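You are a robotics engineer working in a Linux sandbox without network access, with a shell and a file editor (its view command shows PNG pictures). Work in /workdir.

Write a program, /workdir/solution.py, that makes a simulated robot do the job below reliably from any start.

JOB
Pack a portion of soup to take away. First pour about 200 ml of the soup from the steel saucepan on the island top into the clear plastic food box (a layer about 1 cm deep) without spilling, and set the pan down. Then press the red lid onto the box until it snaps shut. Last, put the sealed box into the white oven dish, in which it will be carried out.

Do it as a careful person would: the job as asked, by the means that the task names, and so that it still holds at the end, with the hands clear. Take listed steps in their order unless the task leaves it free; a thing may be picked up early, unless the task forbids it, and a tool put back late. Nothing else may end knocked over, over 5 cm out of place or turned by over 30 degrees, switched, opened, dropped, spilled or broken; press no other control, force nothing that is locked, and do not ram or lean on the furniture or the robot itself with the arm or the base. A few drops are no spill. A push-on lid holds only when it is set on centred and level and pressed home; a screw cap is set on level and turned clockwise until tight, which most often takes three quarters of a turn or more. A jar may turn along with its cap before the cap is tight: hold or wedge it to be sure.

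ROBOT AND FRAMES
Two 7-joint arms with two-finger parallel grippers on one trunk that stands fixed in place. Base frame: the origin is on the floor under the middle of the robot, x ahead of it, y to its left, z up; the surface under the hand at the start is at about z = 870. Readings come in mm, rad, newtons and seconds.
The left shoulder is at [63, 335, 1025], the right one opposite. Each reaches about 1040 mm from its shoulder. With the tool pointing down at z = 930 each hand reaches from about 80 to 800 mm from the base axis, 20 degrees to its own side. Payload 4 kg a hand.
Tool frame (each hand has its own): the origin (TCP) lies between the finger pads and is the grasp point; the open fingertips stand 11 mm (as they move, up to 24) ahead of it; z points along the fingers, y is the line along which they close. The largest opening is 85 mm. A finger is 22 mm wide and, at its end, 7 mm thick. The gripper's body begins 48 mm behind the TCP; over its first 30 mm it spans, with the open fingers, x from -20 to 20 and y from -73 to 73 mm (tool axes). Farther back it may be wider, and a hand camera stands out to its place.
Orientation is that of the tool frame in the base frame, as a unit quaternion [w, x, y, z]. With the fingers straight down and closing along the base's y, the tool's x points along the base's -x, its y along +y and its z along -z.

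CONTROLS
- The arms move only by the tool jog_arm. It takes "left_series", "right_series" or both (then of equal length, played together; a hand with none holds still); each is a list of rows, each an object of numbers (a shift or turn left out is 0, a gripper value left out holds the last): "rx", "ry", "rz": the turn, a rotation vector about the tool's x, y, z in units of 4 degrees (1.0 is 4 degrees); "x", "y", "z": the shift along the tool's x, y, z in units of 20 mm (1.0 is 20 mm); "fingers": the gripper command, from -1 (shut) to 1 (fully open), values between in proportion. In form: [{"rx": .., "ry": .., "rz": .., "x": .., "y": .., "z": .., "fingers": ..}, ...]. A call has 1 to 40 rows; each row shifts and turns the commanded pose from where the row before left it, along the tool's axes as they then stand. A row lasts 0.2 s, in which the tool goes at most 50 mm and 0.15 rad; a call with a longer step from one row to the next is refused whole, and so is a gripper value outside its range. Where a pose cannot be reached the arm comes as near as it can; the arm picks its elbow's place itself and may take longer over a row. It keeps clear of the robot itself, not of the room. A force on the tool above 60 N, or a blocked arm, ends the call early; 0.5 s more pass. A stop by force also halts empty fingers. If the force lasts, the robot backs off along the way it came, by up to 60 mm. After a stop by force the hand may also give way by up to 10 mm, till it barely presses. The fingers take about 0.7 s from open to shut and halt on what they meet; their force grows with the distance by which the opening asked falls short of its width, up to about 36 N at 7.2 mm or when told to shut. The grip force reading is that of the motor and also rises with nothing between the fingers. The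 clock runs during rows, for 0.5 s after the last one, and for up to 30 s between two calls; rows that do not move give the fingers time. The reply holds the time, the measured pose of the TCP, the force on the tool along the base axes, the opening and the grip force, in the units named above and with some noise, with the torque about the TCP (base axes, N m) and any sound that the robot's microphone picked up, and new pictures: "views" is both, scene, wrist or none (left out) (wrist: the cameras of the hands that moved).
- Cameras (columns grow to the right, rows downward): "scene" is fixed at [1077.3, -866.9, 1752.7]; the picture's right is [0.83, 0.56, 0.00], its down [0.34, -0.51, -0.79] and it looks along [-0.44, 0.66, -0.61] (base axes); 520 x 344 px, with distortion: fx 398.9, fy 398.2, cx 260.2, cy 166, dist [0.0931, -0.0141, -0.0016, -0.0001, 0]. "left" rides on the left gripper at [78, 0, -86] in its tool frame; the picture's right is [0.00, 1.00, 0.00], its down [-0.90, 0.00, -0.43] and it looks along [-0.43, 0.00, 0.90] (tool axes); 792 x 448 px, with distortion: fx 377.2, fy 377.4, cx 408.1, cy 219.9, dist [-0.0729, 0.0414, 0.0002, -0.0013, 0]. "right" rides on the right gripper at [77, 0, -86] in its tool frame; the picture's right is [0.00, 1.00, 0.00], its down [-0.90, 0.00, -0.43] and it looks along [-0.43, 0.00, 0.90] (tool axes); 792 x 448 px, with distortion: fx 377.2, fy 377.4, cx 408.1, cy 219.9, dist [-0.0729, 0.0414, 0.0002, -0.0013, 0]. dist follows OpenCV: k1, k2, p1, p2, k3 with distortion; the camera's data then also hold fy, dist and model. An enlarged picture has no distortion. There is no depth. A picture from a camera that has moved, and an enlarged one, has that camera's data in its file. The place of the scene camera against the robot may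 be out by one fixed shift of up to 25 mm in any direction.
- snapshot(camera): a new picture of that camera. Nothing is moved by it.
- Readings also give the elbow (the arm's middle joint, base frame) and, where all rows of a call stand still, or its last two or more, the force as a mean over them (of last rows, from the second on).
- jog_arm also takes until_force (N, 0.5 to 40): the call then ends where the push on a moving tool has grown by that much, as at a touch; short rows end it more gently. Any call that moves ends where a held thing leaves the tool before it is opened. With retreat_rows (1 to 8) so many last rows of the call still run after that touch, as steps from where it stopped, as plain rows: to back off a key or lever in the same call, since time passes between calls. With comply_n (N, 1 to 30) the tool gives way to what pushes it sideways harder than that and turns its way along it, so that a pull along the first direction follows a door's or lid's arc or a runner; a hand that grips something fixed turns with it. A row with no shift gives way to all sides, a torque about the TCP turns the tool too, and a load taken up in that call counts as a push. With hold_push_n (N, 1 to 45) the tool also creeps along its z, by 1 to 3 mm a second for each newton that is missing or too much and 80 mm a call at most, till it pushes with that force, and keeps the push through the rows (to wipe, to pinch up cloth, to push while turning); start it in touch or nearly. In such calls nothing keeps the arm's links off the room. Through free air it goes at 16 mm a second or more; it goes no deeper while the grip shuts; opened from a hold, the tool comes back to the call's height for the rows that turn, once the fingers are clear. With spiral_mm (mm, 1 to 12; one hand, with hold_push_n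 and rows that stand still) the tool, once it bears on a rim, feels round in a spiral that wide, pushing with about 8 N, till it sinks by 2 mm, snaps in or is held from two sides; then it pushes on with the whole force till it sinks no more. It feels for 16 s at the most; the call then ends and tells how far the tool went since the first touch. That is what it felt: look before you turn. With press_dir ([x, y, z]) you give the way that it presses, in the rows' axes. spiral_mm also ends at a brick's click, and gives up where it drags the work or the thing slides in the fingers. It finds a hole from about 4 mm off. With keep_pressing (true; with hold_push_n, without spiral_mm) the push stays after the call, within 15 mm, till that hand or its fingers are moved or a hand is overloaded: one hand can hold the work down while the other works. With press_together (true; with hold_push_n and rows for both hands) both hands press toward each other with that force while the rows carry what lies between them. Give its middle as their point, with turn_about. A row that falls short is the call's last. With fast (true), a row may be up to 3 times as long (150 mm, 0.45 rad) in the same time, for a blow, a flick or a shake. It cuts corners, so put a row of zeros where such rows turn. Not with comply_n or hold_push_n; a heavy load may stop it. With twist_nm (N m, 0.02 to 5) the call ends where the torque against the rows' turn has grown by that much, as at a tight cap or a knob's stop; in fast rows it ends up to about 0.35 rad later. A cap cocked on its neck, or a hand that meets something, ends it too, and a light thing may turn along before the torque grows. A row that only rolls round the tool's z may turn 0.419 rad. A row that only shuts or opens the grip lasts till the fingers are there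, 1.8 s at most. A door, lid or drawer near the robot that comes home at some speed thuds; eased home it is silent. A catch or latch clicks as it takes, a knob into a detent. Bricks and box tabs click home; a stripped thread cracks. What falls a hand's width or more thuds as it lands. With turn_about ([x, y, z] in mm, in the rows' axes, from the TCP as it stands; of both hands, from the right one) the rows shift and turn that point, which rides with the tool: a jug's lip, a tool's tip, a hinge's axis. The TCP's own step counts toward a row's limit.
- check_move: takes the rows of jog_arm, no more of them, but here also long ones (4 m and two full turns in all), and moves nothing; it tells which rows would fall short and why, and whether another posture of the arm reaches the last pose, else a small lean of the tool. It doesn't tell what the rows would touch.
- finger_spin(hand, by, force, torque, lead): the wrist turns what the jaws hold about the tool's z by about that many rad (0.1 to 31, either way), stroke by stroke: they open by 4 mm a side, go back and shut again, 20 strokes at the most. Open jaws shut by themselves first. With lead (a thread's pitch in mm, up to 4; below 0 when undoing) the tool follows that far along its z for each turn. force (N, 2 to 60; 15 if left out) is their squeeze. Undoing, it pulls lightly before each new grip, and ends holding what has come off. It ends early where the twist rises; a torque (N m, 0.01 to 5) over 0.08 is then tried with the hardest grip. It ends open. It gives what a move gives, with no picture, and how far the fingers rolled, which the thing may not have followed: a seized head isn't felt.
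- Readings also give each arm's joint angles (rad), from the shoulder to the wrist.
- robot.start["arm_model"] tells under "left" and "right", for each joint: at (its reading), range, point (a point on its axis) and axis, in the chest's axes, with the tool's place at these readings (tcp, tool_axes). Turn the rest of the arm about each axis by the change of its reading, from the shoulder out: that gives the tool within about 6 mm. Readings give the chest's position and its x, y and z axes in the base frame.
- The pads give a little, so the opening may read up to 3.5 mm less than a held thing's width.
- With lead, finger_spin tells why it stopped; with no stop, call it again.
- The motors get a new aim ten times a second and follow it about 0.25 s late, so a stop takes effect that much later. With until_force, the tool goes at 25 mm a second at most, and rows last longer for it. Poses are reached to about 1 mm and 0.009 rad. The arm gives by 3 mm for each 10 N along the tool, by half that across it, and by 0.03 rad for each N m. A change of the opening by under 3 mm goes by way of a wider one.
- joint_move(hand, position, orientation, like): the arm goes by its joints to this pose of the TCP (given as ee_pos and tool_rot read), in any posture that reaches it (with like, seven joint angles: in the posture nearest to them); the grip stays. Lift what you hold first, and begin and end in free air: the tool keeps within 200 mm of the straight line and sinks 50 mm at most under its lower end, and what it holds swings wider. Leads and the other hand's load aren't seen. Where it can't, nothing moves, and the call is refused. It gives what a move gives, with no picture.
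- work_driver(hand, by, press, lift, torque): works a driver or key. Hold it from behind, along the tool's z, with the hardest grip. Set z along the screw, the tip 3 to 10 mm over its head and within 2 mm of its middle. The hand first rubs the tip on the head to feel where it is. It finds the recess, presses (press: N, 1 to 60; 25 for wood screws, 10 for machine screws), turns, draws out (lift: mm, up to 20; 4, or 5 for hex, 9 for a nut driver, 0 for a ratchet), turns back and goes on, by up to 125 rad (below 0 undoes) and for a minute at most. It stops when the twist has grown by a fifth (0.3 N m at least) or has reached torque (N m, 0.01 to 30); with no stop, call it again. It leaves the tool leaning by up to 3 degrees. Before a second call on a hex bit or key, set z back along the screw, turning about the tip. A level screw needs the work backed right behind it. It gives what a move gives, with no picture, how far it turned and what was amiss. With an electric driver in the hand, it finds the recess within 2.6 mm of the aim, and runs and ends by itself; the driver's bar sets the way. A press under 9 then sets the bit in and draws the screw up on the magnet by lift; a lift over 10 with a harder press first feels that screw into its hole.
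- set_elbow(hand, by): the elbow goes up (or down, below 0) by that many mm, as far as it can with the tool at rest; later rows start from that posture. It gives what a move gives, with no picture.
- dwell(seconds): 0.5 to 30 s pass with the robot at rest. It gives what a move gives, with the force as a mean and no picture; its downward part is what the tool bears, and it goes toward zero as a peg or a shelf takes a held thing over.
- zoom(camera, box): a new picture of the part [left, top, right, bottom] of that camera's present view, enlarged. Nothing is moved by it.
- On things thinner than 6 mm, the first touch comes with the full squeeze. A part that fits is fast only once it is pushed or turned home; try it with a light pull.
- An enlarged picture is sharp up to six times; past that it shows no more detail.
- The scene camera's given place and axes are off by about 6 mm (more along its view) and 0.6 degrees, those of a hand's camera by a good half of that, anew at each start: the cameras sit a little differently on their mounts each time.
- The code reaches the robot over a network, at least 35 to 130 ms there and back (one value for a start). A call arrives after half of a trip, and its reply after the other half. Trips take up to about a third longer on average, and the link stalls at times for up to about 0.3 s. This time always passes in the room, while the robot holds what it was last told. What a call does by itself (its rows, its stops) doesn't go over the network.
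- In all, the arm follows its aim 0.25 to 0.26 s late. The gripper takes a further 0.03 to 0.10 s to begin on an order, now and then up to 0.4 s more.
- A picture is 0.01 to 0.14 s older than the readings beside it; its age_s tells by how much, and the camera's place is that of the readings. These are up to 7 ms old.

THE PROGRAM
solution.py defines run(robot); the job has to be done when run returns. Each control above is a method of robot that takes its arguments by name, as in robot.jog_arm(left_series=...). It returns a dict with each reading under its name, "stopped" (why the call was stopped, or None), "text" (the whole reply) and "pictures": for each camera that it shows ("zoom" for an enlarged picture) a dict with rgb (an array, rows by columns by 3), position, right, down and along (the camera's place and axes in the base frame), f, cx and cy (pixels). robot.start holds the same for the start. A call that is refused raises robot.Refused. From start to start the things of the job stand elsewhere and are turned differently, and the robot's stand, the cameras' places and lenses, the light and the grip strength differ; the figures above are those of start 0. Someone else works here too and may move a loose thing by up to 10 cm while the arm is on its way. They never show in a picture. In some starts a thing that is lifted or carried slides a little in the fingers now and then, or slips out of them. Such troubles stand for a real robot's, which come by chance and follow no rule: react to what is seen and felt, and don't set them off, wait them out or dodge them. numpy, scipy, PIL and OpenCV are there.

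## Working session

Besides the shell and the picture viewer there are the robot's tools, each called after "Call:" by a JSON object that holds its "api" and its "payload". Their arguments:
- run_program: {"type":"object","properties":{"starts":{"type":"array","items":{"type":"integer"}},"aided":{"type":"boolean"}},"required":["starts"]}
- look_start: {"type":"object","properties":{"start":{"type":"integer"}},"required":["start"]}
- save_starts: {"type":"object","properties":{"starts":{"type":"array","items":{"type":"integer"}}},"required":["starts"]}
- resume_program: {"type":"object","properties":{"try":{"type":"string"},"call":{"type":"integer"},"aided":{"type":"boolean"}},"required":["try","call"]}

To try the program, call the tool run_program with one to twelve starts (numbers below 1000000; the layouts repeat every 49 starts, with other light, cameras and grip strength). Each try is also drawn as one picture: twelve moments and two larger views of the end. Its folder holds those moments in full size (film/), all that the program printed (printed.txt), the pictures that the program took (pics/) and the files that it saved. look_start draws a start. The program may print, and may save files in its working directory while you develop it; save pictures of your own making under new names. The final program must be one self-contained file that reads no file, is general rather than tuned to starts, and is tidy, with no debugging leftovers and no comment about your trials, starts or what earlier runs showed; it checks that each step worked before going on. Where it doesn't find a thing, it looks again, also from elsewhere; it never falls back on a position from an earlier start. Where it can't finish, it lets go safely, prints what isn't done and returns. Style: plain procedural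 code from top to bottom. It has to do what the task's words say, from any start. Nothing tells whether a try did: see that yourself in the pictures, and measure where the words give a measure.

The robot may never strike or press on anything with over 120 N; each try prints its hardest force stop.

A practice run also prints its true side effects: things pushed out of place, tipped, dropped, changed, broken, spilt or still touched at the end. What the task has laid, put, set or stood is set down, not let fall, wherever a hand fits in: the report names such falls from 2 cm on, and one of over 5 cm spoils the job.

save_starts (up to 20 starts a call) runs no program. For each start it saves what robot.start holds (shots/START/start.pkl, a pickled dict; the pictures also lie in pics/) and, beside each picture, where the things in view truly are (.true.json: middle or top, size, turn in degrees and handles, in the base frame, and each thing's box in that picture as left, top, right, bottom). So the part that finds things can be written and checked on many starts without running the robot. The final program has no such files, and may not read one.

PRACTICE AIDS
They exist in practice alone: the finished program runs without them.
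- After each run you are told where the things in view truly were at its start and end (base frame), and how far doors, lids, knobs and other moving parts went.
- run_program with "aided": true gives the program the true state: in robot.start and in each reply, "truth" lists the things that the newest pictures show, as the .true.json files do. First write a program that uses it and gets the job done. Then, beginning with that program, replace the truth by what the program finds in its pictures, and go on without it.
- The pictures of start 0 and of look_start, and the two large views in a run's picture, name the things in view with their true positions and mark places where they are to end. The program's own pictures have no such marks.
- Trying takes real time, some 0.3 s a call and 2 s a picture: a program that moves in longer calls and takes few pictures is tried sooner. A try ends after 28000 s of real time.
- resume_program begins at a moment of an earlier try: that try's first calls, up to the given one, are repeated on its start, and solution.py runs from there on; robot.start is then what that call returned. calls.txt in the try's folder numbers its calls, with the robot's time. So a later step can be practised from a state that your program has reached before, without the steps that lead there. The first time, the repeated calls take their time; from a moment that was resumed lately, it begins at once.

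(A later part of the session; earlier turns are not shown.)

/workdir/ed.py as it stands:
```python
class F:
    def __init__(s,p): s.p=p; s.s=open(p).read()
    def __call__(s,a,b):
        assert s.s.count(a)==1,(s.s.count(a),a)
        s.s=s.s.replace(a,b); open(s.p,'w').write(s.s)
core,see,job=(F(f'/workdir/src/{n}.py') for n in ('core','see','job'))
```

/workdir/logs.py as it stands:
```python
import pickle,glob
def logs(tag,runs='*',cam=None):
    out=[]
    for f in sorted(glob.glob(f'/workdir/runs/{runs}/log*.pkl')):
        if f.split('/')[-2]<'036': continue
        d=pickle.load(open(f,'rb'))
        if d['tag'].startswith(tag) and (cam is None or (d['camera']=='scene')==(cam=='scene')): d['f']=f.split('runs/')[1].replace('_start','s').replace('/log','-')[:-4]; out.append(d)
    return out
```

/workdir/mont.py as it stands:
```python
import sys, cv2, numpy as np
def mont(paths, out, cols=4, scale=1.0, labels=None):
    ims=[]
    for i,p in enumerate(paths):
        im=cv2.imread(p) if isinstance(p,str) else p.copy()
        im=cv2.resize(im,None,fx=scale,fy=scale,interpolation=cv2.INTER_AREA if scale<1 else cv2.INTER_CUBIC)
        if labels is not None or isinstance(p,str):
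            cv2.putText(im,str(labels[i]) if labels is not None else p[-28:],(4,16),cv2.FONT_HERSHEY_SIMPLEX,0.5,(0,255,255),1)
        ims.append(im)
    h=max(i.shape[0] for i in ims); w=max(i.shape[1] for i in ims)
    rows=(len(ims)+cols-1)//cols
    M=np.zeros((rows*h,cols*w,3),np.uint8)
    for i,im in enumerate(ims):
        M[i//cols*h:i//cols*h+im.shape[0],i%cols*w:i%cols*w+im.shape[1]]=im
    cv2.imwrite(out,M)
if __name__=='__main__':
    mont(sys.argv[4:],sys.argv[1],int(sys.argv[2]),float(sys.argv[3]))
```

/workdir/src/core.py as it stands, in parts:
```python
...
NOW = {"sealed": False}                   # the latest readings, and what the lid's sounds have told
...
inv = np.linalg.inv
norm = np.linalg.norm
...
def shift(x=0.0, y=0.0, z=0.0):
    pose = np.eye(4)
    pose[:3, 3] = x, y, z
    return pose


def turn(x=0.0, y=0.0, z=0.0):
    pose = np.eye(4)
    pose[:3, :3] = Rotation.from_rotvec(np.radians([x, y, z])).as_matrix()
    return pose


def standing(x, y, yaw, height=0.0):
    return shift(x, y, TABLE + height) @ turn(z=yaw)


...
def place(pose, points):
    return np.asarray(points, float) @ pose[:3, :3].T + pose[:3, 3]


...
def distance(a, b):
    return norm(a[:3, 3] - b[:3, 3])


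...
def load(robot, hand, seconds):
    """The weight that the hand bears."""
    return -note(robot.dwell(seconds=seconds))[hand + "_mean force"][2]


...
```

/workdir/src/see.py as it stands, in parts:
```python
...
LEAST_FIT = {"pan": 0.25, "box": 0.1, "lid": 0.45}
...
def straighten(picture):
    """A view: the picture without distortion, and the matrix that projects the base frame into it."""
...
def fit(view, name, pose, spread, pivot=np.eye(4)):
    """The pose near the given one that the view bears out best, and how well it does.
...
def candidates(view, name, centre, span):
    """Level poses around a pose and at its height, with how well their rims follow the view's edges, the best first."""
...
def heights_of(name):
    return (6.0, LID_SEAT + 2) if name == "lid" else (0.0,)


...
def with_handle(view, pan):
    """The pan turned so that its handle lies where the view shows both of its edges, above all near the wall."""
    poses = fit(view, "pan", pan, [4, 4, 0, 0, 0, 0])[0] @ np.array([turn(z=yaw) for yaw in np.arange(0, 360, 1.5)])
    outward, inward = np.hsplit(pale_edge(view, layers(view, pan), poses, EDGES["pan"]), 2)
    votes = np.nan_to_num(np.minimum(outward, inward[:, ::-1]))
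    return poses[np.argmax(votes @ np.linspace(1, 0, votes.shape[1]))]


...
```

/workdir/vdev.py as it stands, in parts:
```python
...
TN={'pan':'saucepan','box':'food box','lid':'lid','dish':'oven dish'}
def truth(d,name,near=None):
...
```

```bash
cd /workdir && cat > dbg.sh <<'E'
#!/bin/bash
# dbg.sh run_start [from-regex]
grep -v "cand \|view \|measured \|held .* q\|   tilt " runs/$1/dbg.txt | sed -n "/${2:-.}/,/${3:-NEVER}/p" | cut -c1-170
E
chmod +x dbg.sh; grep -v "   tilt" runs/051_start21/dbg.txt | cut -c1-150 | head -70; echo; ./dbg.sh 051_start22 "pressed to"; echo; sed -n '/pressed to/,$p' runs/051_start27/dbg.txt | grep -v "cand lid"| cut -c1-150
```

```text
16s   view right az 0 station (80, 400) cost 0.00
16s     cand pan s 0.86 q 0.59 [ 647.4 -612.2  870. ]
16s found pan [ 647.4 -612.2  870. ] 28 #2 err [ 4.5  2.7 -0.5] rot [0.  0.  1.6]
25s   view right az 0 station (80, 400) cost 0.00
25s     cand box s 0.90 q 0.38 [ 740.5 -208.7  870. ]
25s     cand box s 0.56 q 0.09 [ 728.5 -184.3  870. ]
25s     cand box s 0.52 q 0.04 [734.6  42.2 870. ]
25s found box [ 740.5 -208.7  870. ] 1 #4 err [-0.5  5.3  0. ] rot [0.  0.  0.5]
34s   view left az 0 station (80, 400) cost 0.00
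34s     cand lid s 0.90 q 0.82 [444.  273.8 875.6]
34s     cand lid s 0.56 q 0.52 [439.7 255.4 923. ]
34s     cand lid s 0.56 q 0.52 [439.8 292.8 923.5]
34s found lid [444.  273.8 875.6] 0 #6 err [3.5 3.8 0.8] rot [0.4 1.5 0.3]
42s   view left az 0 station (65, 400) cost 0.15
42s     cand dish s 0.71 q 0.10 [792.9 646.  870. ]
42s     cand dish s 0.38 q 0.05 [854.1 645.4 870. ]
42s     cand dish s 0.38 q 0.09 [759.8 644.1 870. ]
47s   view left az 0 station (80, 400) cost 0.00
47s     cand dish s 0.71 q 0.45 [729.5 129.1 870. ]
47s     cand dish s 0.61 q 0.31 [727.5 112.2 870. ]
47s     cand dish s 0.41 q 0.06 [682. 107. 870.]
47s found dish [729.5 129.1 870. ] 83 #9 err [ 4.5 -3.   0. ] rot [0.  0.  0.2]
47s draw box [-120.    0.]
47s slide box right grasp 3
60s     measured box q 0.28
60s   measure box #10 err [-5.4 -0.1  0. ] rot [0.  0.  0.5]
68s pinch at -13.3
74s slid w 0.2 F [0.0, 0.5, -0.1] None
83s   view right az 0 station (80, 400) cost 0.00
83s     cand pan s 0.84 q 0.59 [ 647.2 -611.6  870. ]
83s found pan [ 647.2 -611.6  870. ] 27 #11 err [ 4.6  3.4 -0.5] rot [0.  0.  1.5]
87s   view right az 0 station (80, 400) cost 0.00
87s     cand box s 0.47 q 0.07 [682.   35.9 870. ]
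87s     cand box s 0.47 q 0.04 [480.4  31.8 870. ]
87s     cand box s 0.45 q 0.17 [ 776.1 -168.7  870. ]
96s   view right az 0 station (80, 400) cost 0.00
96s     cand box s 0.70 q 0.18 [ 645.2 -611.1  870. ]
96s     cand box s 0.52 q 0.05 [ 475.6 -577.6  870. ]
96s     cand box s 0.44 q 0.06 [ 483.8 -587.9  870. ]
100s   view right az 0 station (80, 400) cost 0.00
100s     cand box s 0.89 q 0.38 [ 793.3 -169.4  870. ]
100s     cand box s 0.55 q 0.13 [750.   64.9 870. ]
100s     cand box s 0.47 q 0.05 [716.9  84.4 870. ]
100s found box [ 793.3 -169.4  870. ] 0 #15 err [-0.7  5.6  0. ] rot [0.  0.  0.5]
107s   view left az 0 station (80, 400) cost 0.00
107s     cand lid s 0.91 q 0.83 [443.8 274.1 875.3]
107s     cand lid s 0.56 q 0.52 [436.3 256.3 923.1]
107s     cand lid s 0.56 q 0.52 [436.1 294.3 922.9]
107s found lid [443.8 274.1 875.3] 0 #16 err [3.3 4.1 0.5] rot [0.9 1.3 0.2]
112s   view left az 0 station (80, 400) cost 0.00
112s     cand dish s 0.79 q 0.49 [729.8 129.7 870. ]
112s     cand dish s 0.40 q 0.06 [541.7 173.7 870. ]
112s     cand dish s 0.37 q 0.28 [522.2 194.3 870. ]
112s found dish [729.8 129.7 870. ] 83 #17 err [ 5.1 -3.2  0. ] rot [0.  0.  0.1]
112s draw box [-220.    0.]

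262s pressed to 957.6 F [-0.2, -1.6, 15.1]
274s found lid [551.1 -67.1 923.3] 95 #25 err [ 3.5 -4.4  2.8] rot [-0.3 -1.1 -0. ]
283s found dish [876.5 262.  870. ] 28 #26 err [-3.1  3.9  0. ] rot [ 0.   0.  -0.2]
283s arrange box [0. 0.] twist 75
283s slide lid right grasp 1
295s   measure lid #27 err [6.2 0.2 1.5] rot [ 0.3 -1.  -0.4]
302s pinch at -2.6
308s slid w 11.9 F [-2.0, -0.1, 6.9] None
321s found lid [555.8 -62.7 923. ] 169 #28 err [-2.9 -4.9  2.5] rot [-0.2 -0.   0. ]
331s found dish [876.3 261.8 870. ] 28 #29 err [-3.3  3.8  0. ] rot [ 0.   0.  -0.2]
331s pack plan left goal [-30.  -2.] 0 [ 0.   0.7 -0.   1.2 -1.1  1.5  0.4]
338s   measure lid #30 err [-2.6  3.9  1.5] rot [ 0.3 -0.3  0.2]
340s   measure lid #31 err [-4.7  2.7  0.9] rot [ 0.1 -0.5  1.1]
347s clamped 19.9
356s    hold lid change [ 1.4 -0.2 -2. ] [ 1.6 -0.   1.1] #32 err [-3.5  0.4  1.5] rot [-16.4   0.3   1.2]
356s box weight 3.63 w 19.9 [0.28, -0.03, -0.03] sag [ 1.6 -0.   1.1]
366s    hold lid change [-7.5  0.1 -0.4] [-0.4  0.4 -0.4] #33 err [-10.   -0.2   0.7] rot [-18.6   0.2   1.3]
366s carried True None w 19.9 [0.28, 0.15, 0.02]
370s box touched at 48.6 [-6.3  0.  -0.1] [-0.3, -0.6, -2.4] [0.04, 0.1, -0.04]
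398s found lid [842.6 292.4 923. ] 28 #36 err [ -1.2  11.3 -29.5] rot [-0.8 -2.8  0.2]
402s found dish [874.5 258.1 870. ] 27 #37 err [-6.7  1.4  0. ] rot [ 0.   0.  -0.5]
402s in dish [-12.4  45.1  53. ] [-0.8 -2.8  0.7]

241s pressed to 957.3 F [-2.8, 1.8, 14.7]
248s   view left az 0 station (80, 400) cost 0.00
248s found lid [450.9 105.6 921.2] 89 #23 err [ 2.7 -4.8  0.7] rot [ 0.6 -0.7  0.7]
258s   view left az 0 station (80, 400) cost 0.00
258s     cand dish s 0.80 q 0.09 [757.3 702.2 870. ]
258s     cand dish s 0.38 q 0.07 [791.7 665.6 870. ]
258s     cand dish s 0.36 q 0.05 [795.4 721.8 870. ]
260s   view left az 0 station (80, 400) cost 0.00
260s     cand dish s 0.86 q 0.12 [751.3 714.2 870. ]
260s     cand dish s 0.38 q 0.06 [793.1 732.7 870. ]
260s     cand dish s 0.37 q 0.06 [751.2 671.5 870. ]
260s found dish [751.3 714.2 870. ] 0 #26 err [-568.7  241.4    0. ] rot [ 0.   0.  58.2]
260s arrange box [0. 0.] twist 90
260s slide lid left grasp 3
268s     measured lid q 0.82
268s   measure lid #27 err [-1.8 -3.5  0.9] rot [0.5 1.6 0.6]
274s pinch at -1.0
281s slid w 11.9 F [0.9, 0.0, 6.5] None
288s   view left az 0 station (80, 400) cost 0.00
288s found lid [455.9 103.3 920.6] -2 #28 err [5.8 2.5 0.1] rot [0.9 0.  0.4]
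292s   view left az 0 station (65, 400) cost 0.15
292s     cand dish s 0.86 q 0.13 [739.5 709.4 870. ]
292s     cand dish s 0.37 q 0.06 [780.6 727.8 870. ]
292s     cand dish s 0.36 q 0.07 [654.1 690.4 870. ]
292s found dish [739.5 709.4 870. ] 0 #29 err [-570.9  228.8    0. ] rot [ 0.  0. 58.]
292s pack plan left goal [30. -0.] 90 [-0.5  0.5 -0.1  1.7 -0.9  1.5  0.7]
298s     measured lid q 0.78
298s   measure lid #30 err [4.5 4.5 0.1] rot [1.2 0.4 0. ]
300s     measured lid q 0.76
300s   measure lid #31 err [ 3.7  4.6 -1.3] rot [ 0.7 -0.2  0.6]
308s clamped 20.5
316s     held lid q 0.68
316s    hold lid change [ 0.5  0.1 -1.4] [-0.9 -0.5  1.7] #32 err [ 2.8 -1.  -2.7] rot [-19.2  -0.2   2.1]
316s box weight 3.69 w 20.5 [0.34, 0.0, -0.01] sag [-0.9 -0.5  1.7]
327s     held lid q 0.55
327s    hold lid change [-0.4 -0.4 -0.5] [-0.4  0.   0.2] #33 err [ 1.9 -1.5 -2.4] rot [-18.2   0.1   2.1]
327s carried True None w 20.5 [0.0, 0.3, 0.03]
334s box touched at 9.8 [ 5.7 -0.5  0.3] [0.2, 0.9, -2.4] [0.07, 0.29, -0.01]
340s released F [-0.3, -0.4, 0.7] None
347s   view left az 0 station (65, 400) cost 0.15
347s found lid [776.6 714.5 923.9] 89 #34 err [ 6.5 -0.5  0.4] rot [ 0.2 -0.  -0.3]
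351s   view left az 0 station (80, 400) cost 0.00
351s     cand dish s 0.88 q 0.11 [748.7 698.8 870. ]
351s     cand dish s 0.59 q 0.12 [714.6 700.9 870. ]
351s     cand dish s 0.51 q 0.09 [822.1 700.8 870. ]
351s found dish [748.7 698.8 870. ] -0 #35 err [-557.  231.    0.] rot [ 0.  0. 58.]
351s in dish [27.9 15.7 53.9] [ 0.2  0.2 88.8]
```

```bash
cd /workdir && export MALLOC_TRIM_THRESHOLD_=1000000000 MALLOC_MMAP_THRESHOLD_=1000000000 OMP_NUM_THREADS=1 OPENBLAS_NUM_THREADS=1 && sed -n '/ 356/,/ 398/p' runs/051_start22/calls.txt | tr '\n' ';'; python3 - <<'E'
exec(open('vdev.py').read())
ims=[]
for k in (32,33,34,35,36):
    d=pickle.load(open(f'/workdir/runs/051_start22/log{k:03d}.pkl','rb'))
    D=truth(d,'dish',turn(z=28))
    print(k,d['tag'],d['now']['time'],{n:(place(inv(D),t['centre']),t['tilt'],t['yaw']) for n,t in d['truth'].items() if n in('lid','food box')}, d['now']['left_joint angles'],d['now']['left_ee_pos'])
    if k>32: ims.append(d['pic']['rgb'][...,::-1].copy())
mont(ims,'view/a.png',2,0.8)
E
ls runs/051_start22/film; grep -n "stop\|force" runs/051_start26/calls.txt; ./dbg.sh 051_start26 | grep -v "found\|measure"
```

```text
153 356.5 s dwell;154 356.6 s snapshot;155 359.1 s jog_arm;156 366.0 s jog_arm;157 366.1 s snapshot;158 370.5 s jog_arm;159 373.2 s jog_arm;160 380.0 s jog_arm;161 380.9 s jog_arm;162 382.6 s jog_arm;163 387.5 s joint_move;164 387.6 s snapshot;165 392.4 s joint_move;166 392.6 s snapshot;167 393.9 s jog_arm;168 397.8 s joint_move;169 397.9 s snapshot;170 399.4 s jog_arm;171 402.2 s joint_move;172 402.4 s snapshot;173 407.0 s joint_move;32 hold lid 356.5 {'food box': (array([-436.1, -123.7,   67. ]), 16, 170.0), 'lid': (array([-430.6, -117.6,   95. ]), 16, 170.0)} [-0.122, 1.049, -0.176, 1.424, -1.215, 1.464, 0.874] [566.5, 42.4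, 946.4]
33 hold lid 366.0 {'food box': (array([-31.,  12., 164.]), 18, -154.0), 'lid': (array([-30.8,  20.9, 192. ]), 18, -154.0)} [-0.466, 1.129, -0.063, 0.859, -1.414, 1.475, 0.41] [801.1, 341.1, 1040.2]
34 pick lid 387.5 {'food box': (array([-17.1,  48.7,  65. ]), 28, -152.0), 'lid': (array([-17.5,  35.3,  91. ]), 28, -152.0)} [-0.127, 0.271, -0.307, 1.45, 0.162, 0.661, -0.113] [689.4, 264.5, 1167.6]
35 pick lid 392.4 {'food box': (array([-17.1,  48.7,  65. ]), 28, -152.0), 'lid': (array([-17.5,  35.3,  91. ]), 28, -152.0)} [-0.965, 0.058, -0.051, 1.306, 0.003, 1.773, 0.918] [263.1, 593.8, 1200.2]
36 pick lid 397.8 {'food box': (array([-17.1,  48.7,  65. ]), 28, -152.0), 'lid': (array([-17.5,  35.3,  91. ]), 28, -152.0)} [0.103, 0.578, -0.017, 0.695, 0.005, 1.351, 0.01] [739.2, 251.7, 1200.6]
00_0s.png
01_24s.png
02_41s.png
03_60s.png
04_88s.png
05_115s.png
06_141s.png
07_175s.png
08_220s.png
09_278s.png
10_346s.png
11_407s.png
34s twist pan by -80
34s slide pan right grasp 7
53s pinch at -14.5
60s slid w 6.5 F [0.2, -1.0, 0.3] None
76s plan right heading 118 pan yaw 98 swivel 20 [-0.4  0.6  0.1  1.1 -0.5  1.8  2.1]
93s pan touched at 0.3
102s   pan w 20.2 g 14.9 of 16.7 F [0.1, 0.3, -11.7] None
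105s   pan w 20.2 g 14.9 of 16.7 F [-0.5, 0.0, -12.4] None
110s   pan w 20.2 g 14.9 of 16.7 F [0.4, 0.0, -12.1] None
110s #14 err [-0.9 -0.4  0.6] rot [ 0.1  0.2 -0.4] clearance 99
144s   pan w 20.8 g 15.4 of 16.7 F [0.0, 0.7, -10.4] None
150s dosed 1.99 #15 err [-0.3  0.4  1. ] rot [-0.2  0.1  0. ] clearance 96
155s   pan w 20.8 g 14.9 of 16.7 F [0.6, -0.1, -9.8] None
164s pan low, load 8.9; down 925.6 [-1.0, 2.3, -4.7]
184s lid plan left [-0.3  0.  -0.3  1.8  0.   1.3  0. ]
198s pinch at -0.5
199s lid pinched True w 11.7 None
214s    hold lid change [ 3.1  0.8 -3.2] [ 2.4 -0.6  2.3] #22 err [ 1.8  1.5 -3.9] rot [6.8 6.4 2.1]
221s lid height 54.7 tcp 961.4
237s press from 965.1
244s HEARD snap
244s pressed to 961.6 F [0.5, -0.1, 0.0]
260s pack plan left goal [ 0. -2.] -0 [-0.3  0.8 -0.5  1.2 -0.7  1.6  0.4]
276s clamped 20.6
285s    hold lid change [ 3.1 -0.7  0.4] [ 1.2 -0.3  1. ] #28 err [-3.6 -0.4  2.3] rot [-16.5  -0.4   0.9]
285s box weight 3.65 w 20.1 [0.27, -0.08, -0.03] sag [ 1.2 -0.3  1. ]
296s    hold lid change [-2.4 -0.9 -1. ] [-0.1  0.7  0.2] #29 err [-6.2 -0.9  2.7] rot [-18.3   0.9   1.1]
296s carried True None w 20.1 [0.15, 0.24, 0.01]
302s box touched at 20.1 [ 5.8 -0.3 -0.1] [-0.5, 0.1, -3.3] [0.12, 0.24, -0.01]
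306s hand on rim
310s released F [3.1, -1.4, 3.2] None
319s in dish [ 7.4 -9.9 54.2] [-0.6  0.1 -1.6]
```

View /workdir/view/a.png

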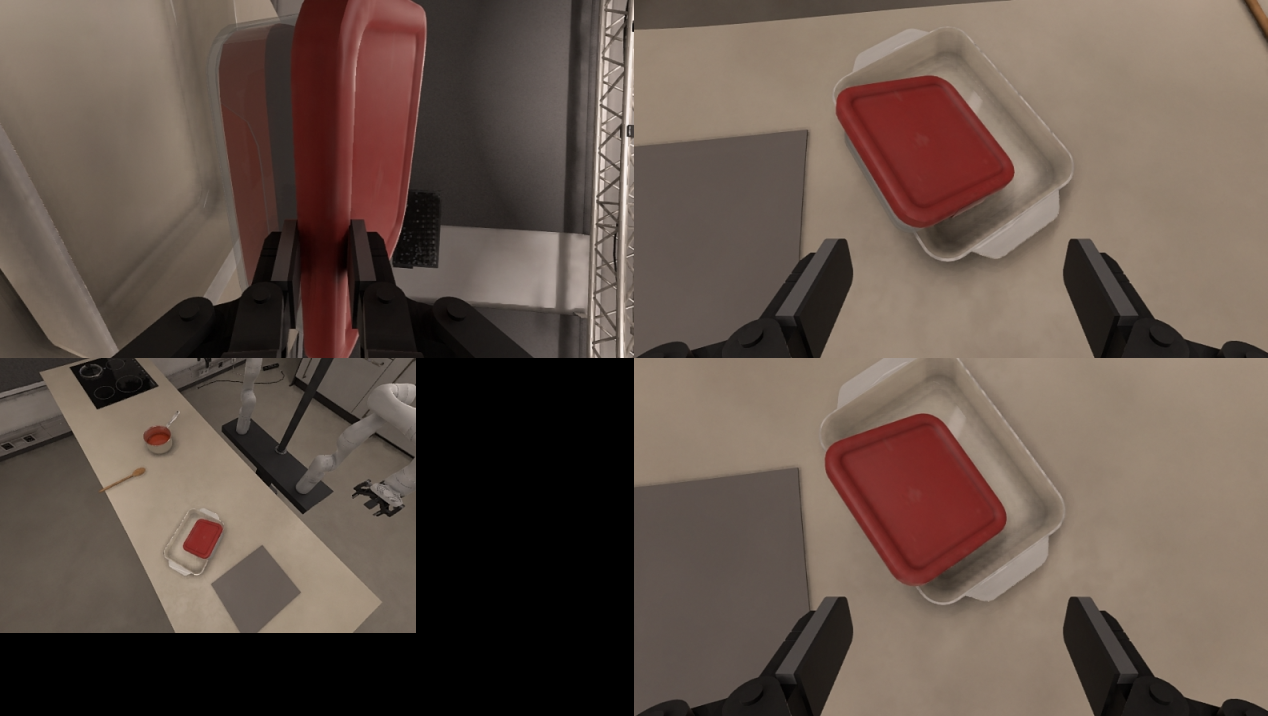

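```bash
cd /workdir && export MALLOC_TRIM_THRESHOLD_=1000000000 MALLOC_MMAP_THRESHOLD_=1000000000 OMP_NUM_THREADS=1 OPENBLAS_NUM_THREADS=1; cat > v18.py <<'E'
import sys
exec(open('vdev.py').read())
name=sys.argv[1]; T=[];Fa=[]; seen=set()
for d in logs('pick '+name,sys.argv[2],'hand'):
    if d['f'].startswith('040s4') or TN[name] not in d['truth']: continue
    v=straighten(d['pic']); key=(d['f'].split('s')[1].split('-')[0],tuple((v['eye']/40).round()),d['now']['time']>170)
    if key in seen: continue
    seen.add(key)
    aim=v['eye']+v['along']*(920-v['eye'][2])/v['along'][2]
    t=truth(d,name); bt=None
    for pose,s in candidates(v,name,standing(*aim[:2],0),330)[:3]:
        p,q=fit(v,name,with_handle(v,pose) if name=='pan' else pose,[4,4,0,0,0,3])
        e=distance(p,t)
        if e<14: bt=max(bt or (0,),(s+q,s,q,d['f']))
        elif e>60: Fa.append((s+q,s,q,d['f'],p[:2,3].round()))
    if bt: T.append(bt)
f=lambda x:' '.join(f'{a:.2f}' if isinstance(a,(float,np.floating)) else str(a) for a in x)
print(name,len(T),'true lowest sum',*map(f,sorted(T)[:6]),'lowest q',*map(f,sorted(T,key=lambda x:x[2])[:6]),sep='\n  ')
print('false highest sum',*map(f,sorted(Fa,key=lambda x:-x[0])[:8]),'highest q',*map(f,sorted(Fa,key=lambda x:-x[2])[:5]),sep='\n  ')
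E
(timeout 550 python3 v18.py dish "*" > /tmp/a.txt &  timeout 550 python3 v18.py box "*" > /tmp/b.txt; wait); cat /tmp/a.txt /tmp/b.txt; grep -h "pan w" runs/051_start22/dbg.txt | head -3
```

```text
dish
  49
  true lowest sum
  1.03 0.72 0.31 051s30-029
  1.09 0.70 0.39 038s8-040
  1.15 0.78 0.36 051s23-025
  1.15 0.80 0.35 050s35-028
  1.15 0.69 0.46 040s21-009
  1.16 0.80 0.36 050s35-010
  lowest q
  1.03 0.72 0.31 051s30-029
  1.15 0.80 0.35 050s35-028
  1.17 0.81 0.35 051s33-009
  1.16 0.80 0.36 050s35-010
  1.15 0.78 0.36 051s23-025
  1.21 0.83 0.38 044s12-008
false highest sum
  0.99 0.86 0.13 051s27-029 [739. 709.]
  0.98 0.86 0.12 051s27-026 [751. 714.]
  0.93 0.56 0.36 040s6-050 [942. 135.]
  0.89 0.80 0.09 051s27-025 [757. 702.]
  0.85 0.76 0.09 039s0-048 [759. 646.]
  0.81 0.72 0.09 040s21-008 [793. 647.]
  0.77 0.59 0.18 051s29-036 [958. 103.]
  0.76 0.48 0.28 051s23-031 [ 880. -172.]
  highest q
  0.93 0.56 0.36 040s6-050 [942. 135.]
  0.67 0.37 0.30 051s44-026 [582. 111.]
  0.76 0.48 0.28 051s23-031 [ 880. -172.]
  0.66 0.39 0.27 038s21-008 [520. 188.]
  0.62 0.37 0.25 044s21-009 [719.  44.]
box
  80
  true lowest sum
  0.92 0.71 0.21 051s27-004
  1.11 0.73 0.38 050s15-004
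  1.12 0.77 0.35 051s26-005
  1.13 0.77 0.36 051s26-008
  1.15 0.79 0.36 036s7-002
  1.17 0.85 0.32 051s30-004
  lowest q
  0.92 0.71 0.21 051s27-004
  1.17 0.85 0.32 051s30-004
  1.18 0.86 0.32 051s30-007
  1.12 0.77 0.35 051s26-005
  1.26 0.91 0.35 038s16-002
  1.20 0.85 0.35 051s23-006
false highest sum
  0.96 0.83 0.13 050s35-022 [459. 174.]
  0.90 0.70 0.21 038s38-041 [465. 316.]
  0.88 0.70 0.18 051s21-014 [ 645. -611.]
  0.87 0.69 0.18 051s23-005 [ 412. -514.]
  0.86 0.65 0.21 044s12-011 [392. 303.]
  0.84 0.65 0.19 038s0-002 [403. 242.]
  0.81 0.65 0.16 051s29-004 [ 532. -589.]
  0.81 0.67 0.14 050s35-005 [457. 167.]
  highest q
  0.71 0.46 0.25 050s28-009 [408. 256.]
  0.70 0.46 0.24 051s31-004 [394. 262.]
  0.75 0.51 0.24 051s31-017 [386. 263.]
  0.70 0.46 0.24 050s28-027 [409. 256.]
  0.70 0.46 0.24 040s6-002 [402. 261.]
112s   pan w 20.9 g 13.3 of 14.5 F [0.5, 0.2, -12.5] None
115s   pan w 20.9 g 12.7 of 14.5 F [-0.1, -0.6, -12.2] None
124s   pan w 20.9 g 12.5 of 14.5 F [-0.2, -0.6, -11.7] None
```

```bash
cd /workdir && export MALLOC_TRIM_THRESHOLD_=1000000000 MALLOC_MMAP_THRESHOLD_=1000000000 OMP_NUM_THREADS=1 OPENBLAS_NUM_THREADS=1 && python3 - <<'E'
from ed import *
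core('''NOW = {"sealed": False}                   # the latest readings, and what the lid's sounds have told''','''NOW = {"filled": False, "sealed": False}  # the state of the box, and the latest readings''')
see('''    if name == "dish":
        return support''','''    if name == "dish" or name == "box" and not NOW["filled"]:
        return support''')
see('''    scale, share = {"pan": (0.75, 0.5), "box": (0.93, 0.75), "lid": (0.9, 0.5), "dish": (0.9, 0.5)}[name]
''','''    scale, share = {"pan": (0.75, 0.5), "box": (0.93, 0.75 if NOW["filled"] else 0.2)}.get(name, (0.9, 0.5))
''')
see('''"box": 0.1, "lid": 0.45}''','''"box": 0.2, "lid": 0.45, "dish": 0.22}''')
see('''            if score + quality > top:''','''            if score + quality > top and quality > LEAST_FIT[name]:''')
E
python3 - <<'E'
exec(open('vdev.py').read())
ims=[]
for f in ('051_start27/log004','051_start30/log029'):
    d=pickle.load(open(f'/workdir/runs/{f}.pkl','rb')); ims.append(d['pic']['rgb'][...,::-1].copy())
mont(ims,'view/a.png',2,0.8)
E
sed -i 's/^    t=truth(d,name); bt=None/    t=truth(d,name); bt=None; NOW["filled"]=bool(np.nanmean(sample(v,layers(v,t),t[None],PORTION_LINE[:,0]*[.6,.6,1])[...,3])>0.15)/' v18.py; python3 v18.py box "05*" 2>/dev/null; grep -h "measured box\|measure box\|lid height" runs/051*/dbg.txt | cut -c1-100
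```

```text
box
  48
  true lowest sum
  0.70 0.40 0.30 051s26-004
  0.95 0.59 0.36 051s23-005
  1.04 0.71 0.32 051s27-004
  1.30 0.77 0.53 051s26-005
  1.30 0.73 0.57 050s15-004
  1.32 0.77 0.55 051s26-008
  lowest q
  0.70 0.40 0.30 051s26-004
  1.04 0.71 0.32 051s27-004
  0.95 0.59 0.36 051s23-005
  1.33 0.85 0.47 051s30-004
  1.34 0.86 0.48 051s30-007
  1.33 0.82 0.51 050s21-012
false highest sum
  0.96 0.83 0.13 050s35-022 [459. 174.]
  0.78 0.70 0.08 051s23-004 [ 794. -147.]
  0.77 0.58 0.19 051s21-015 [750.  64.]
  0.77 0.69 0.08 051s23-004 [ 794. -147.]
  0.75 0.51 0.24 051s31-017 [386. 263.]
  0.74 0.57 0.17 050s2-004 [346.  45.]
  0.73 0.57 0.15 051s24-005 [452.  10.]
  0.72 0.55 0.17 050s2-004 [120.  57.]
  highest q
  0.75 0.51 0.24 051s31-017 [386. 263.]
  0.70 0.46 0.24 050s28-027 [409. 256.]
  0.67 0.45 0.21 050s28-027 [415. 265.]
  0.71 0.51 0.21 051s31-017 [405. 260.]
  0.77 0.58 0.19 051s21-015 [750.  64.]
170s     measured box q 0.41
170s   measure box #17 err [-2.3 -0.9  0. ] rot [0. 0. 1.]
182s lid height 52.8 tcp 959.6
60s     measured box q 0.28
60s   measure box #10 err [-5.4 -0.1  0. ] rot [0.  0.  0.5]
60s     measured box q 0.33
60s   measure box #9 err [4.5 1.1 0. ] rot [ 0.   0.  -0.4]
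230s     measured box q 0.42
230s   measure box #23 err [ 5.3 -3.2  0. ] rot [ 0.   0.  -0.5]
241s lid height 52.7 tcp 959.7
184s     measured box q 0.44
184s   measure box #20 err [6.1 3.1 0. ] rot [ 0.   0.  -0.2]
195s lid height 51.7 tcp 958.4
169s     measured box q 0.42
169s   measure box #18 err [-1.5 -0.7  0. ] rot [0.  0.  0.9]
180s lid height 52.8 tcp 959.5
210s     measured box q 0.45
210s   measure box #21 err [3.2 2.4 0. ] rot [ 0.   0.  -0.2]
221s lid height 54.7 tcp 961.4
205s     measured box q 0.38
205s   measure box #21 err [ 1.4 -0.2  0. ] rot [ 0.   0.  -0.8]
216s lid height 52.8 tcp 959.5
250s     measured box q 0.43
250s   measure box #26 err [ 1.2 -0.3  0. ] rot [0.  0.  0.1]
261s lid height 53.1 tcp 959.6
207s     measured box q 0.45
207s   measure box #20 err [-5.   2.7  0. ] rot [0.  0.  1.3]
278s     measured box q 0.41
278s   measure box #25 err [-3.1 -3.   0. ] rot [ 0.  0. -0.]
290s lid height 53.3 tcp 959.6
233s     measured box q 0.42
233s   measure box #20 err [ 4.7 -5.6  0. ] rot [ 0.   0.  -0.4]
245s lid height 52.5 tcp 959.2
57s     measured box q 0.27
57s   measure box #10 err [-2.2 -1.   0. ] rot [ 0.  0. -0.]
298s     measured box q 0.49
298s   measure box #27 err [1.7 8.6 0. ] rot [ 0.   0.  -0.2]
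309s lid height 53.2 tcp 959.7
192s     measured box q 0.47
192s   measure box #19 err [-4.6 -7.9  0. ] rot [ 0.   0.  -0.2]
204s lid height 52.8 tcp 959.7
```

View /workdir/view/a.png

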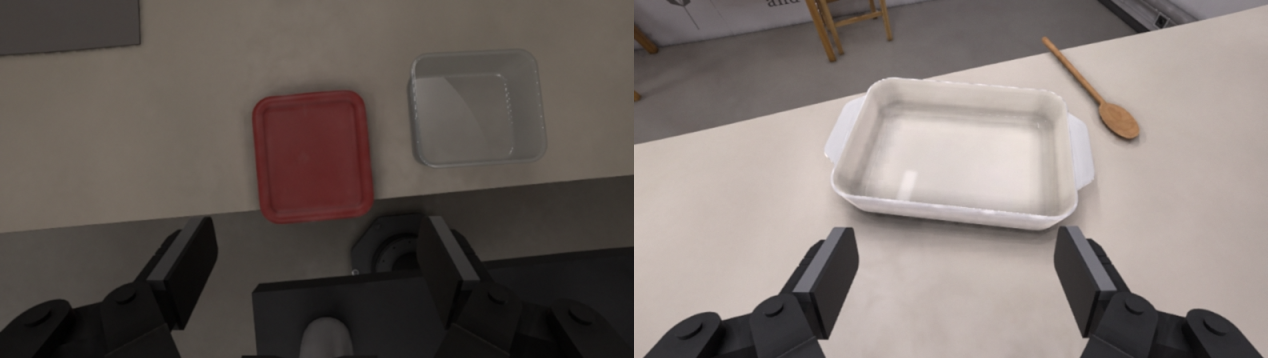

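```bash
cd /workdir && export MALLOC_TRIM_THRESHOLD_=1000000000 MALLOC_MMAP_THRESHOLD_=1000000000 OMP_NUM_THREADS=1 OPENBLAS_NUM_THREADS=1 && cp src/job.py src/job_v7.py && cat > v19.py <<'E'
exec(open('vdev.py').read())
for f in ('051_start22/log034','051_start22/log036','050_start15/log021','050_start15/log023','050_start32/log034','050_start28/log033','051_start22/log025','050_start11/log032','050_start28/log026'):
    d=pickle.load(open(f'/workdir/runs/{f}.pkl','rb')); v=straighten(d['pic']); t=d['truth']['lid']; c=np.array(t['centre'])
    def sh(p,q): return f"q {q:.2f} e {place(p,[0,0,8.5])-c} tilt {np.degrees(np.arccos(p[2,2])):.0f}"
    print(f,'true tilt',t['tilt'])
    C=[(s,p) for h in heights_of('lid') for p,s in candidates(v,'lid',standing(*c[:2],0,h),330)[:3]]
    R=[(s,*fit(v,'lid',p,[4,4,3,3,3,3])) for s,p in C]
    s,p,q=max(R,key=lambda r:r[0]+r[2]); print(f'  level s {s:.2f}',sh(p,q))
    for a in ((20,0),(-20,0),(0,20),(0,-20)):
        g=shift(*25*(v['eye']-p[:3,3])/norm(v['eye']-p[:3,3]))@p@turn(*a)
        print('   ',a,sh(*fit(v,'lid',g,[4,4,4,4,4,3])))
E
python3 v19.py
```

```text
051_start22/log034 true tilt 28
  level s 0.62 q 0.60 e [  6.6   7.4 -30.9] tilt 12
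    (20, 0) q 0.90 e [-0.9  2.  -4.1] tilt 28
    (-20, 0) q 0.33 e [  2.5   2.3 -11.5] tilt 7
    (0, 20) q 0.81 e [  6.2   4.8 -14. ] tilt 26
    (0, -20) q 0.76 e [-0.8  1.2 -7.5] tilt 28
051_start22/log036 true tilt 28
  level s 0.73 q 0.68 e [ -6.8   9.2 -30.1] tilt 3
    (20, 0) q 0.90 e [-2.7  2.1 -1.5] tilt 28
    (-20, 0) q 0.64 e [-9.9 14.1 -8.2] tilt 21
    (0, 20) q 0.67 e [ -8.3  11.2 -17.8] tilt 10
    (0, -20) q 0.67 e [ -8.2   8.6 -19.1] tilt 7
050_start15/log021 true tilt 7
  level s 0.80 q 0.78 e [ 3.4  0.1 -6.9] tilt 7
    (20, 0) q 0.73 e [ 2.7 -1.6  3.3] tilt 4
    (-20, 0) q 0.74 e [1.6 0.2 4.7] tilt 11
    (0, 20) q 0.68 e [ 3.2 -9.2 17.4] tilt 15
    (0, -20) q 0.75 e [ 1.3 -1.   2. ] tilt 6
050_start15/log023 true tilt 6
  level s 0.79 q 0.74 e [ 3.3 -0.5 -5.5] tilt 6
    (20, 0) q 0.71 e [ 3.7 -2.3  3.4] tilt 5
    (-20, 0) q 0.71 e [2.4 0.1 4.5] tilt 10
    (0, 20) q 0.66 e [ 8.7 -6.8 16.3] tilt 18
    (0, -20) q 0.47 e [ 8.7 -6.8 19.8] tilt 3
050_start32/log034 true tilt 7
  level s 0.87 q 0.82 e [-2.5  6.3 -2.9] tilt 6
    (20, 0) q 0.80 e [-3.1  6.3 13.2] tilt 6
    (-20, 0) q 0.80 e [-4.2  5.4 10.1] tilt 10
    (0, 20) q 0.80 e [-4.2  6.8 12.5] tilt 9
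    (0, -20) q 0.79 e [-2.6  4.5 10.7] tilt 5
050_start28/log033 true tilt 6
  level s 0.85 q 0.85 e [ 2.8  0.5 -3.7] tilt 5
    (20, 0) q 0.81 e [ 1.7 -0.9 18.3] tilt 3
    (-20, 0) q 0.83 e [ 1.4 -1.   7.6] tilt 9
    (0, 20) q 0.81 e [ 0.5  0.9 11.4] tilt 5
    (0, -20) q 0.83 e [ 2.9 -1.5  8.3] tilt 9
051_start22/log025 true tilt 0
  level s 0.90 q 0.83 e [4.1 3.9 2.8] tilt 0
    (20, 0) q 0.80 e [ 4.1  3.7 17.2] tilt 5
    (-20, 0) q 0.82 e [ 2.3  3.4 14.6] tilt 4
    (0, 20) q 0.81 e [ 3.2  5.  16.3] tilt 4
    (0, -20) q 0.82 e [ 3.4  2.1 13.8] tilt 5
050_start11/log032 true tilt 0
  level s 0.90 q 0.85 e [ 6.1  1.8 -3.1] tilt 0
    (20, 0) q 0.80 e [ 0.6 -2.1 14.3] tilt 4
    (-20, 0) q 0.80 e [ 0.7  0.6 10.7] tilt 4
    (0, 20) q 0.79 e [ 2.2  0.6 11.7] tilt 4
    (0, -20) q 0.79 e [ 1.3 -0.6  7.5] tilt 4
050_start28/log026 true tilt 4
  level s 0.90 q 0.81 e [ 1.8 -3.   0.8] tilt 3
    (20, 0) q 0.80 e [ 0.6 -3.7 14.5] tilt 5
    (-20, 0) q 0.80 e [-0.2 -1.6 15.6] tilt 7
    (0, 20) q 0.78 e [ 2.1 -3.  14.4] tilt 1
    (0, -20) q 0.81 e [-0.1 -2.5 11.8] tilt 7
```

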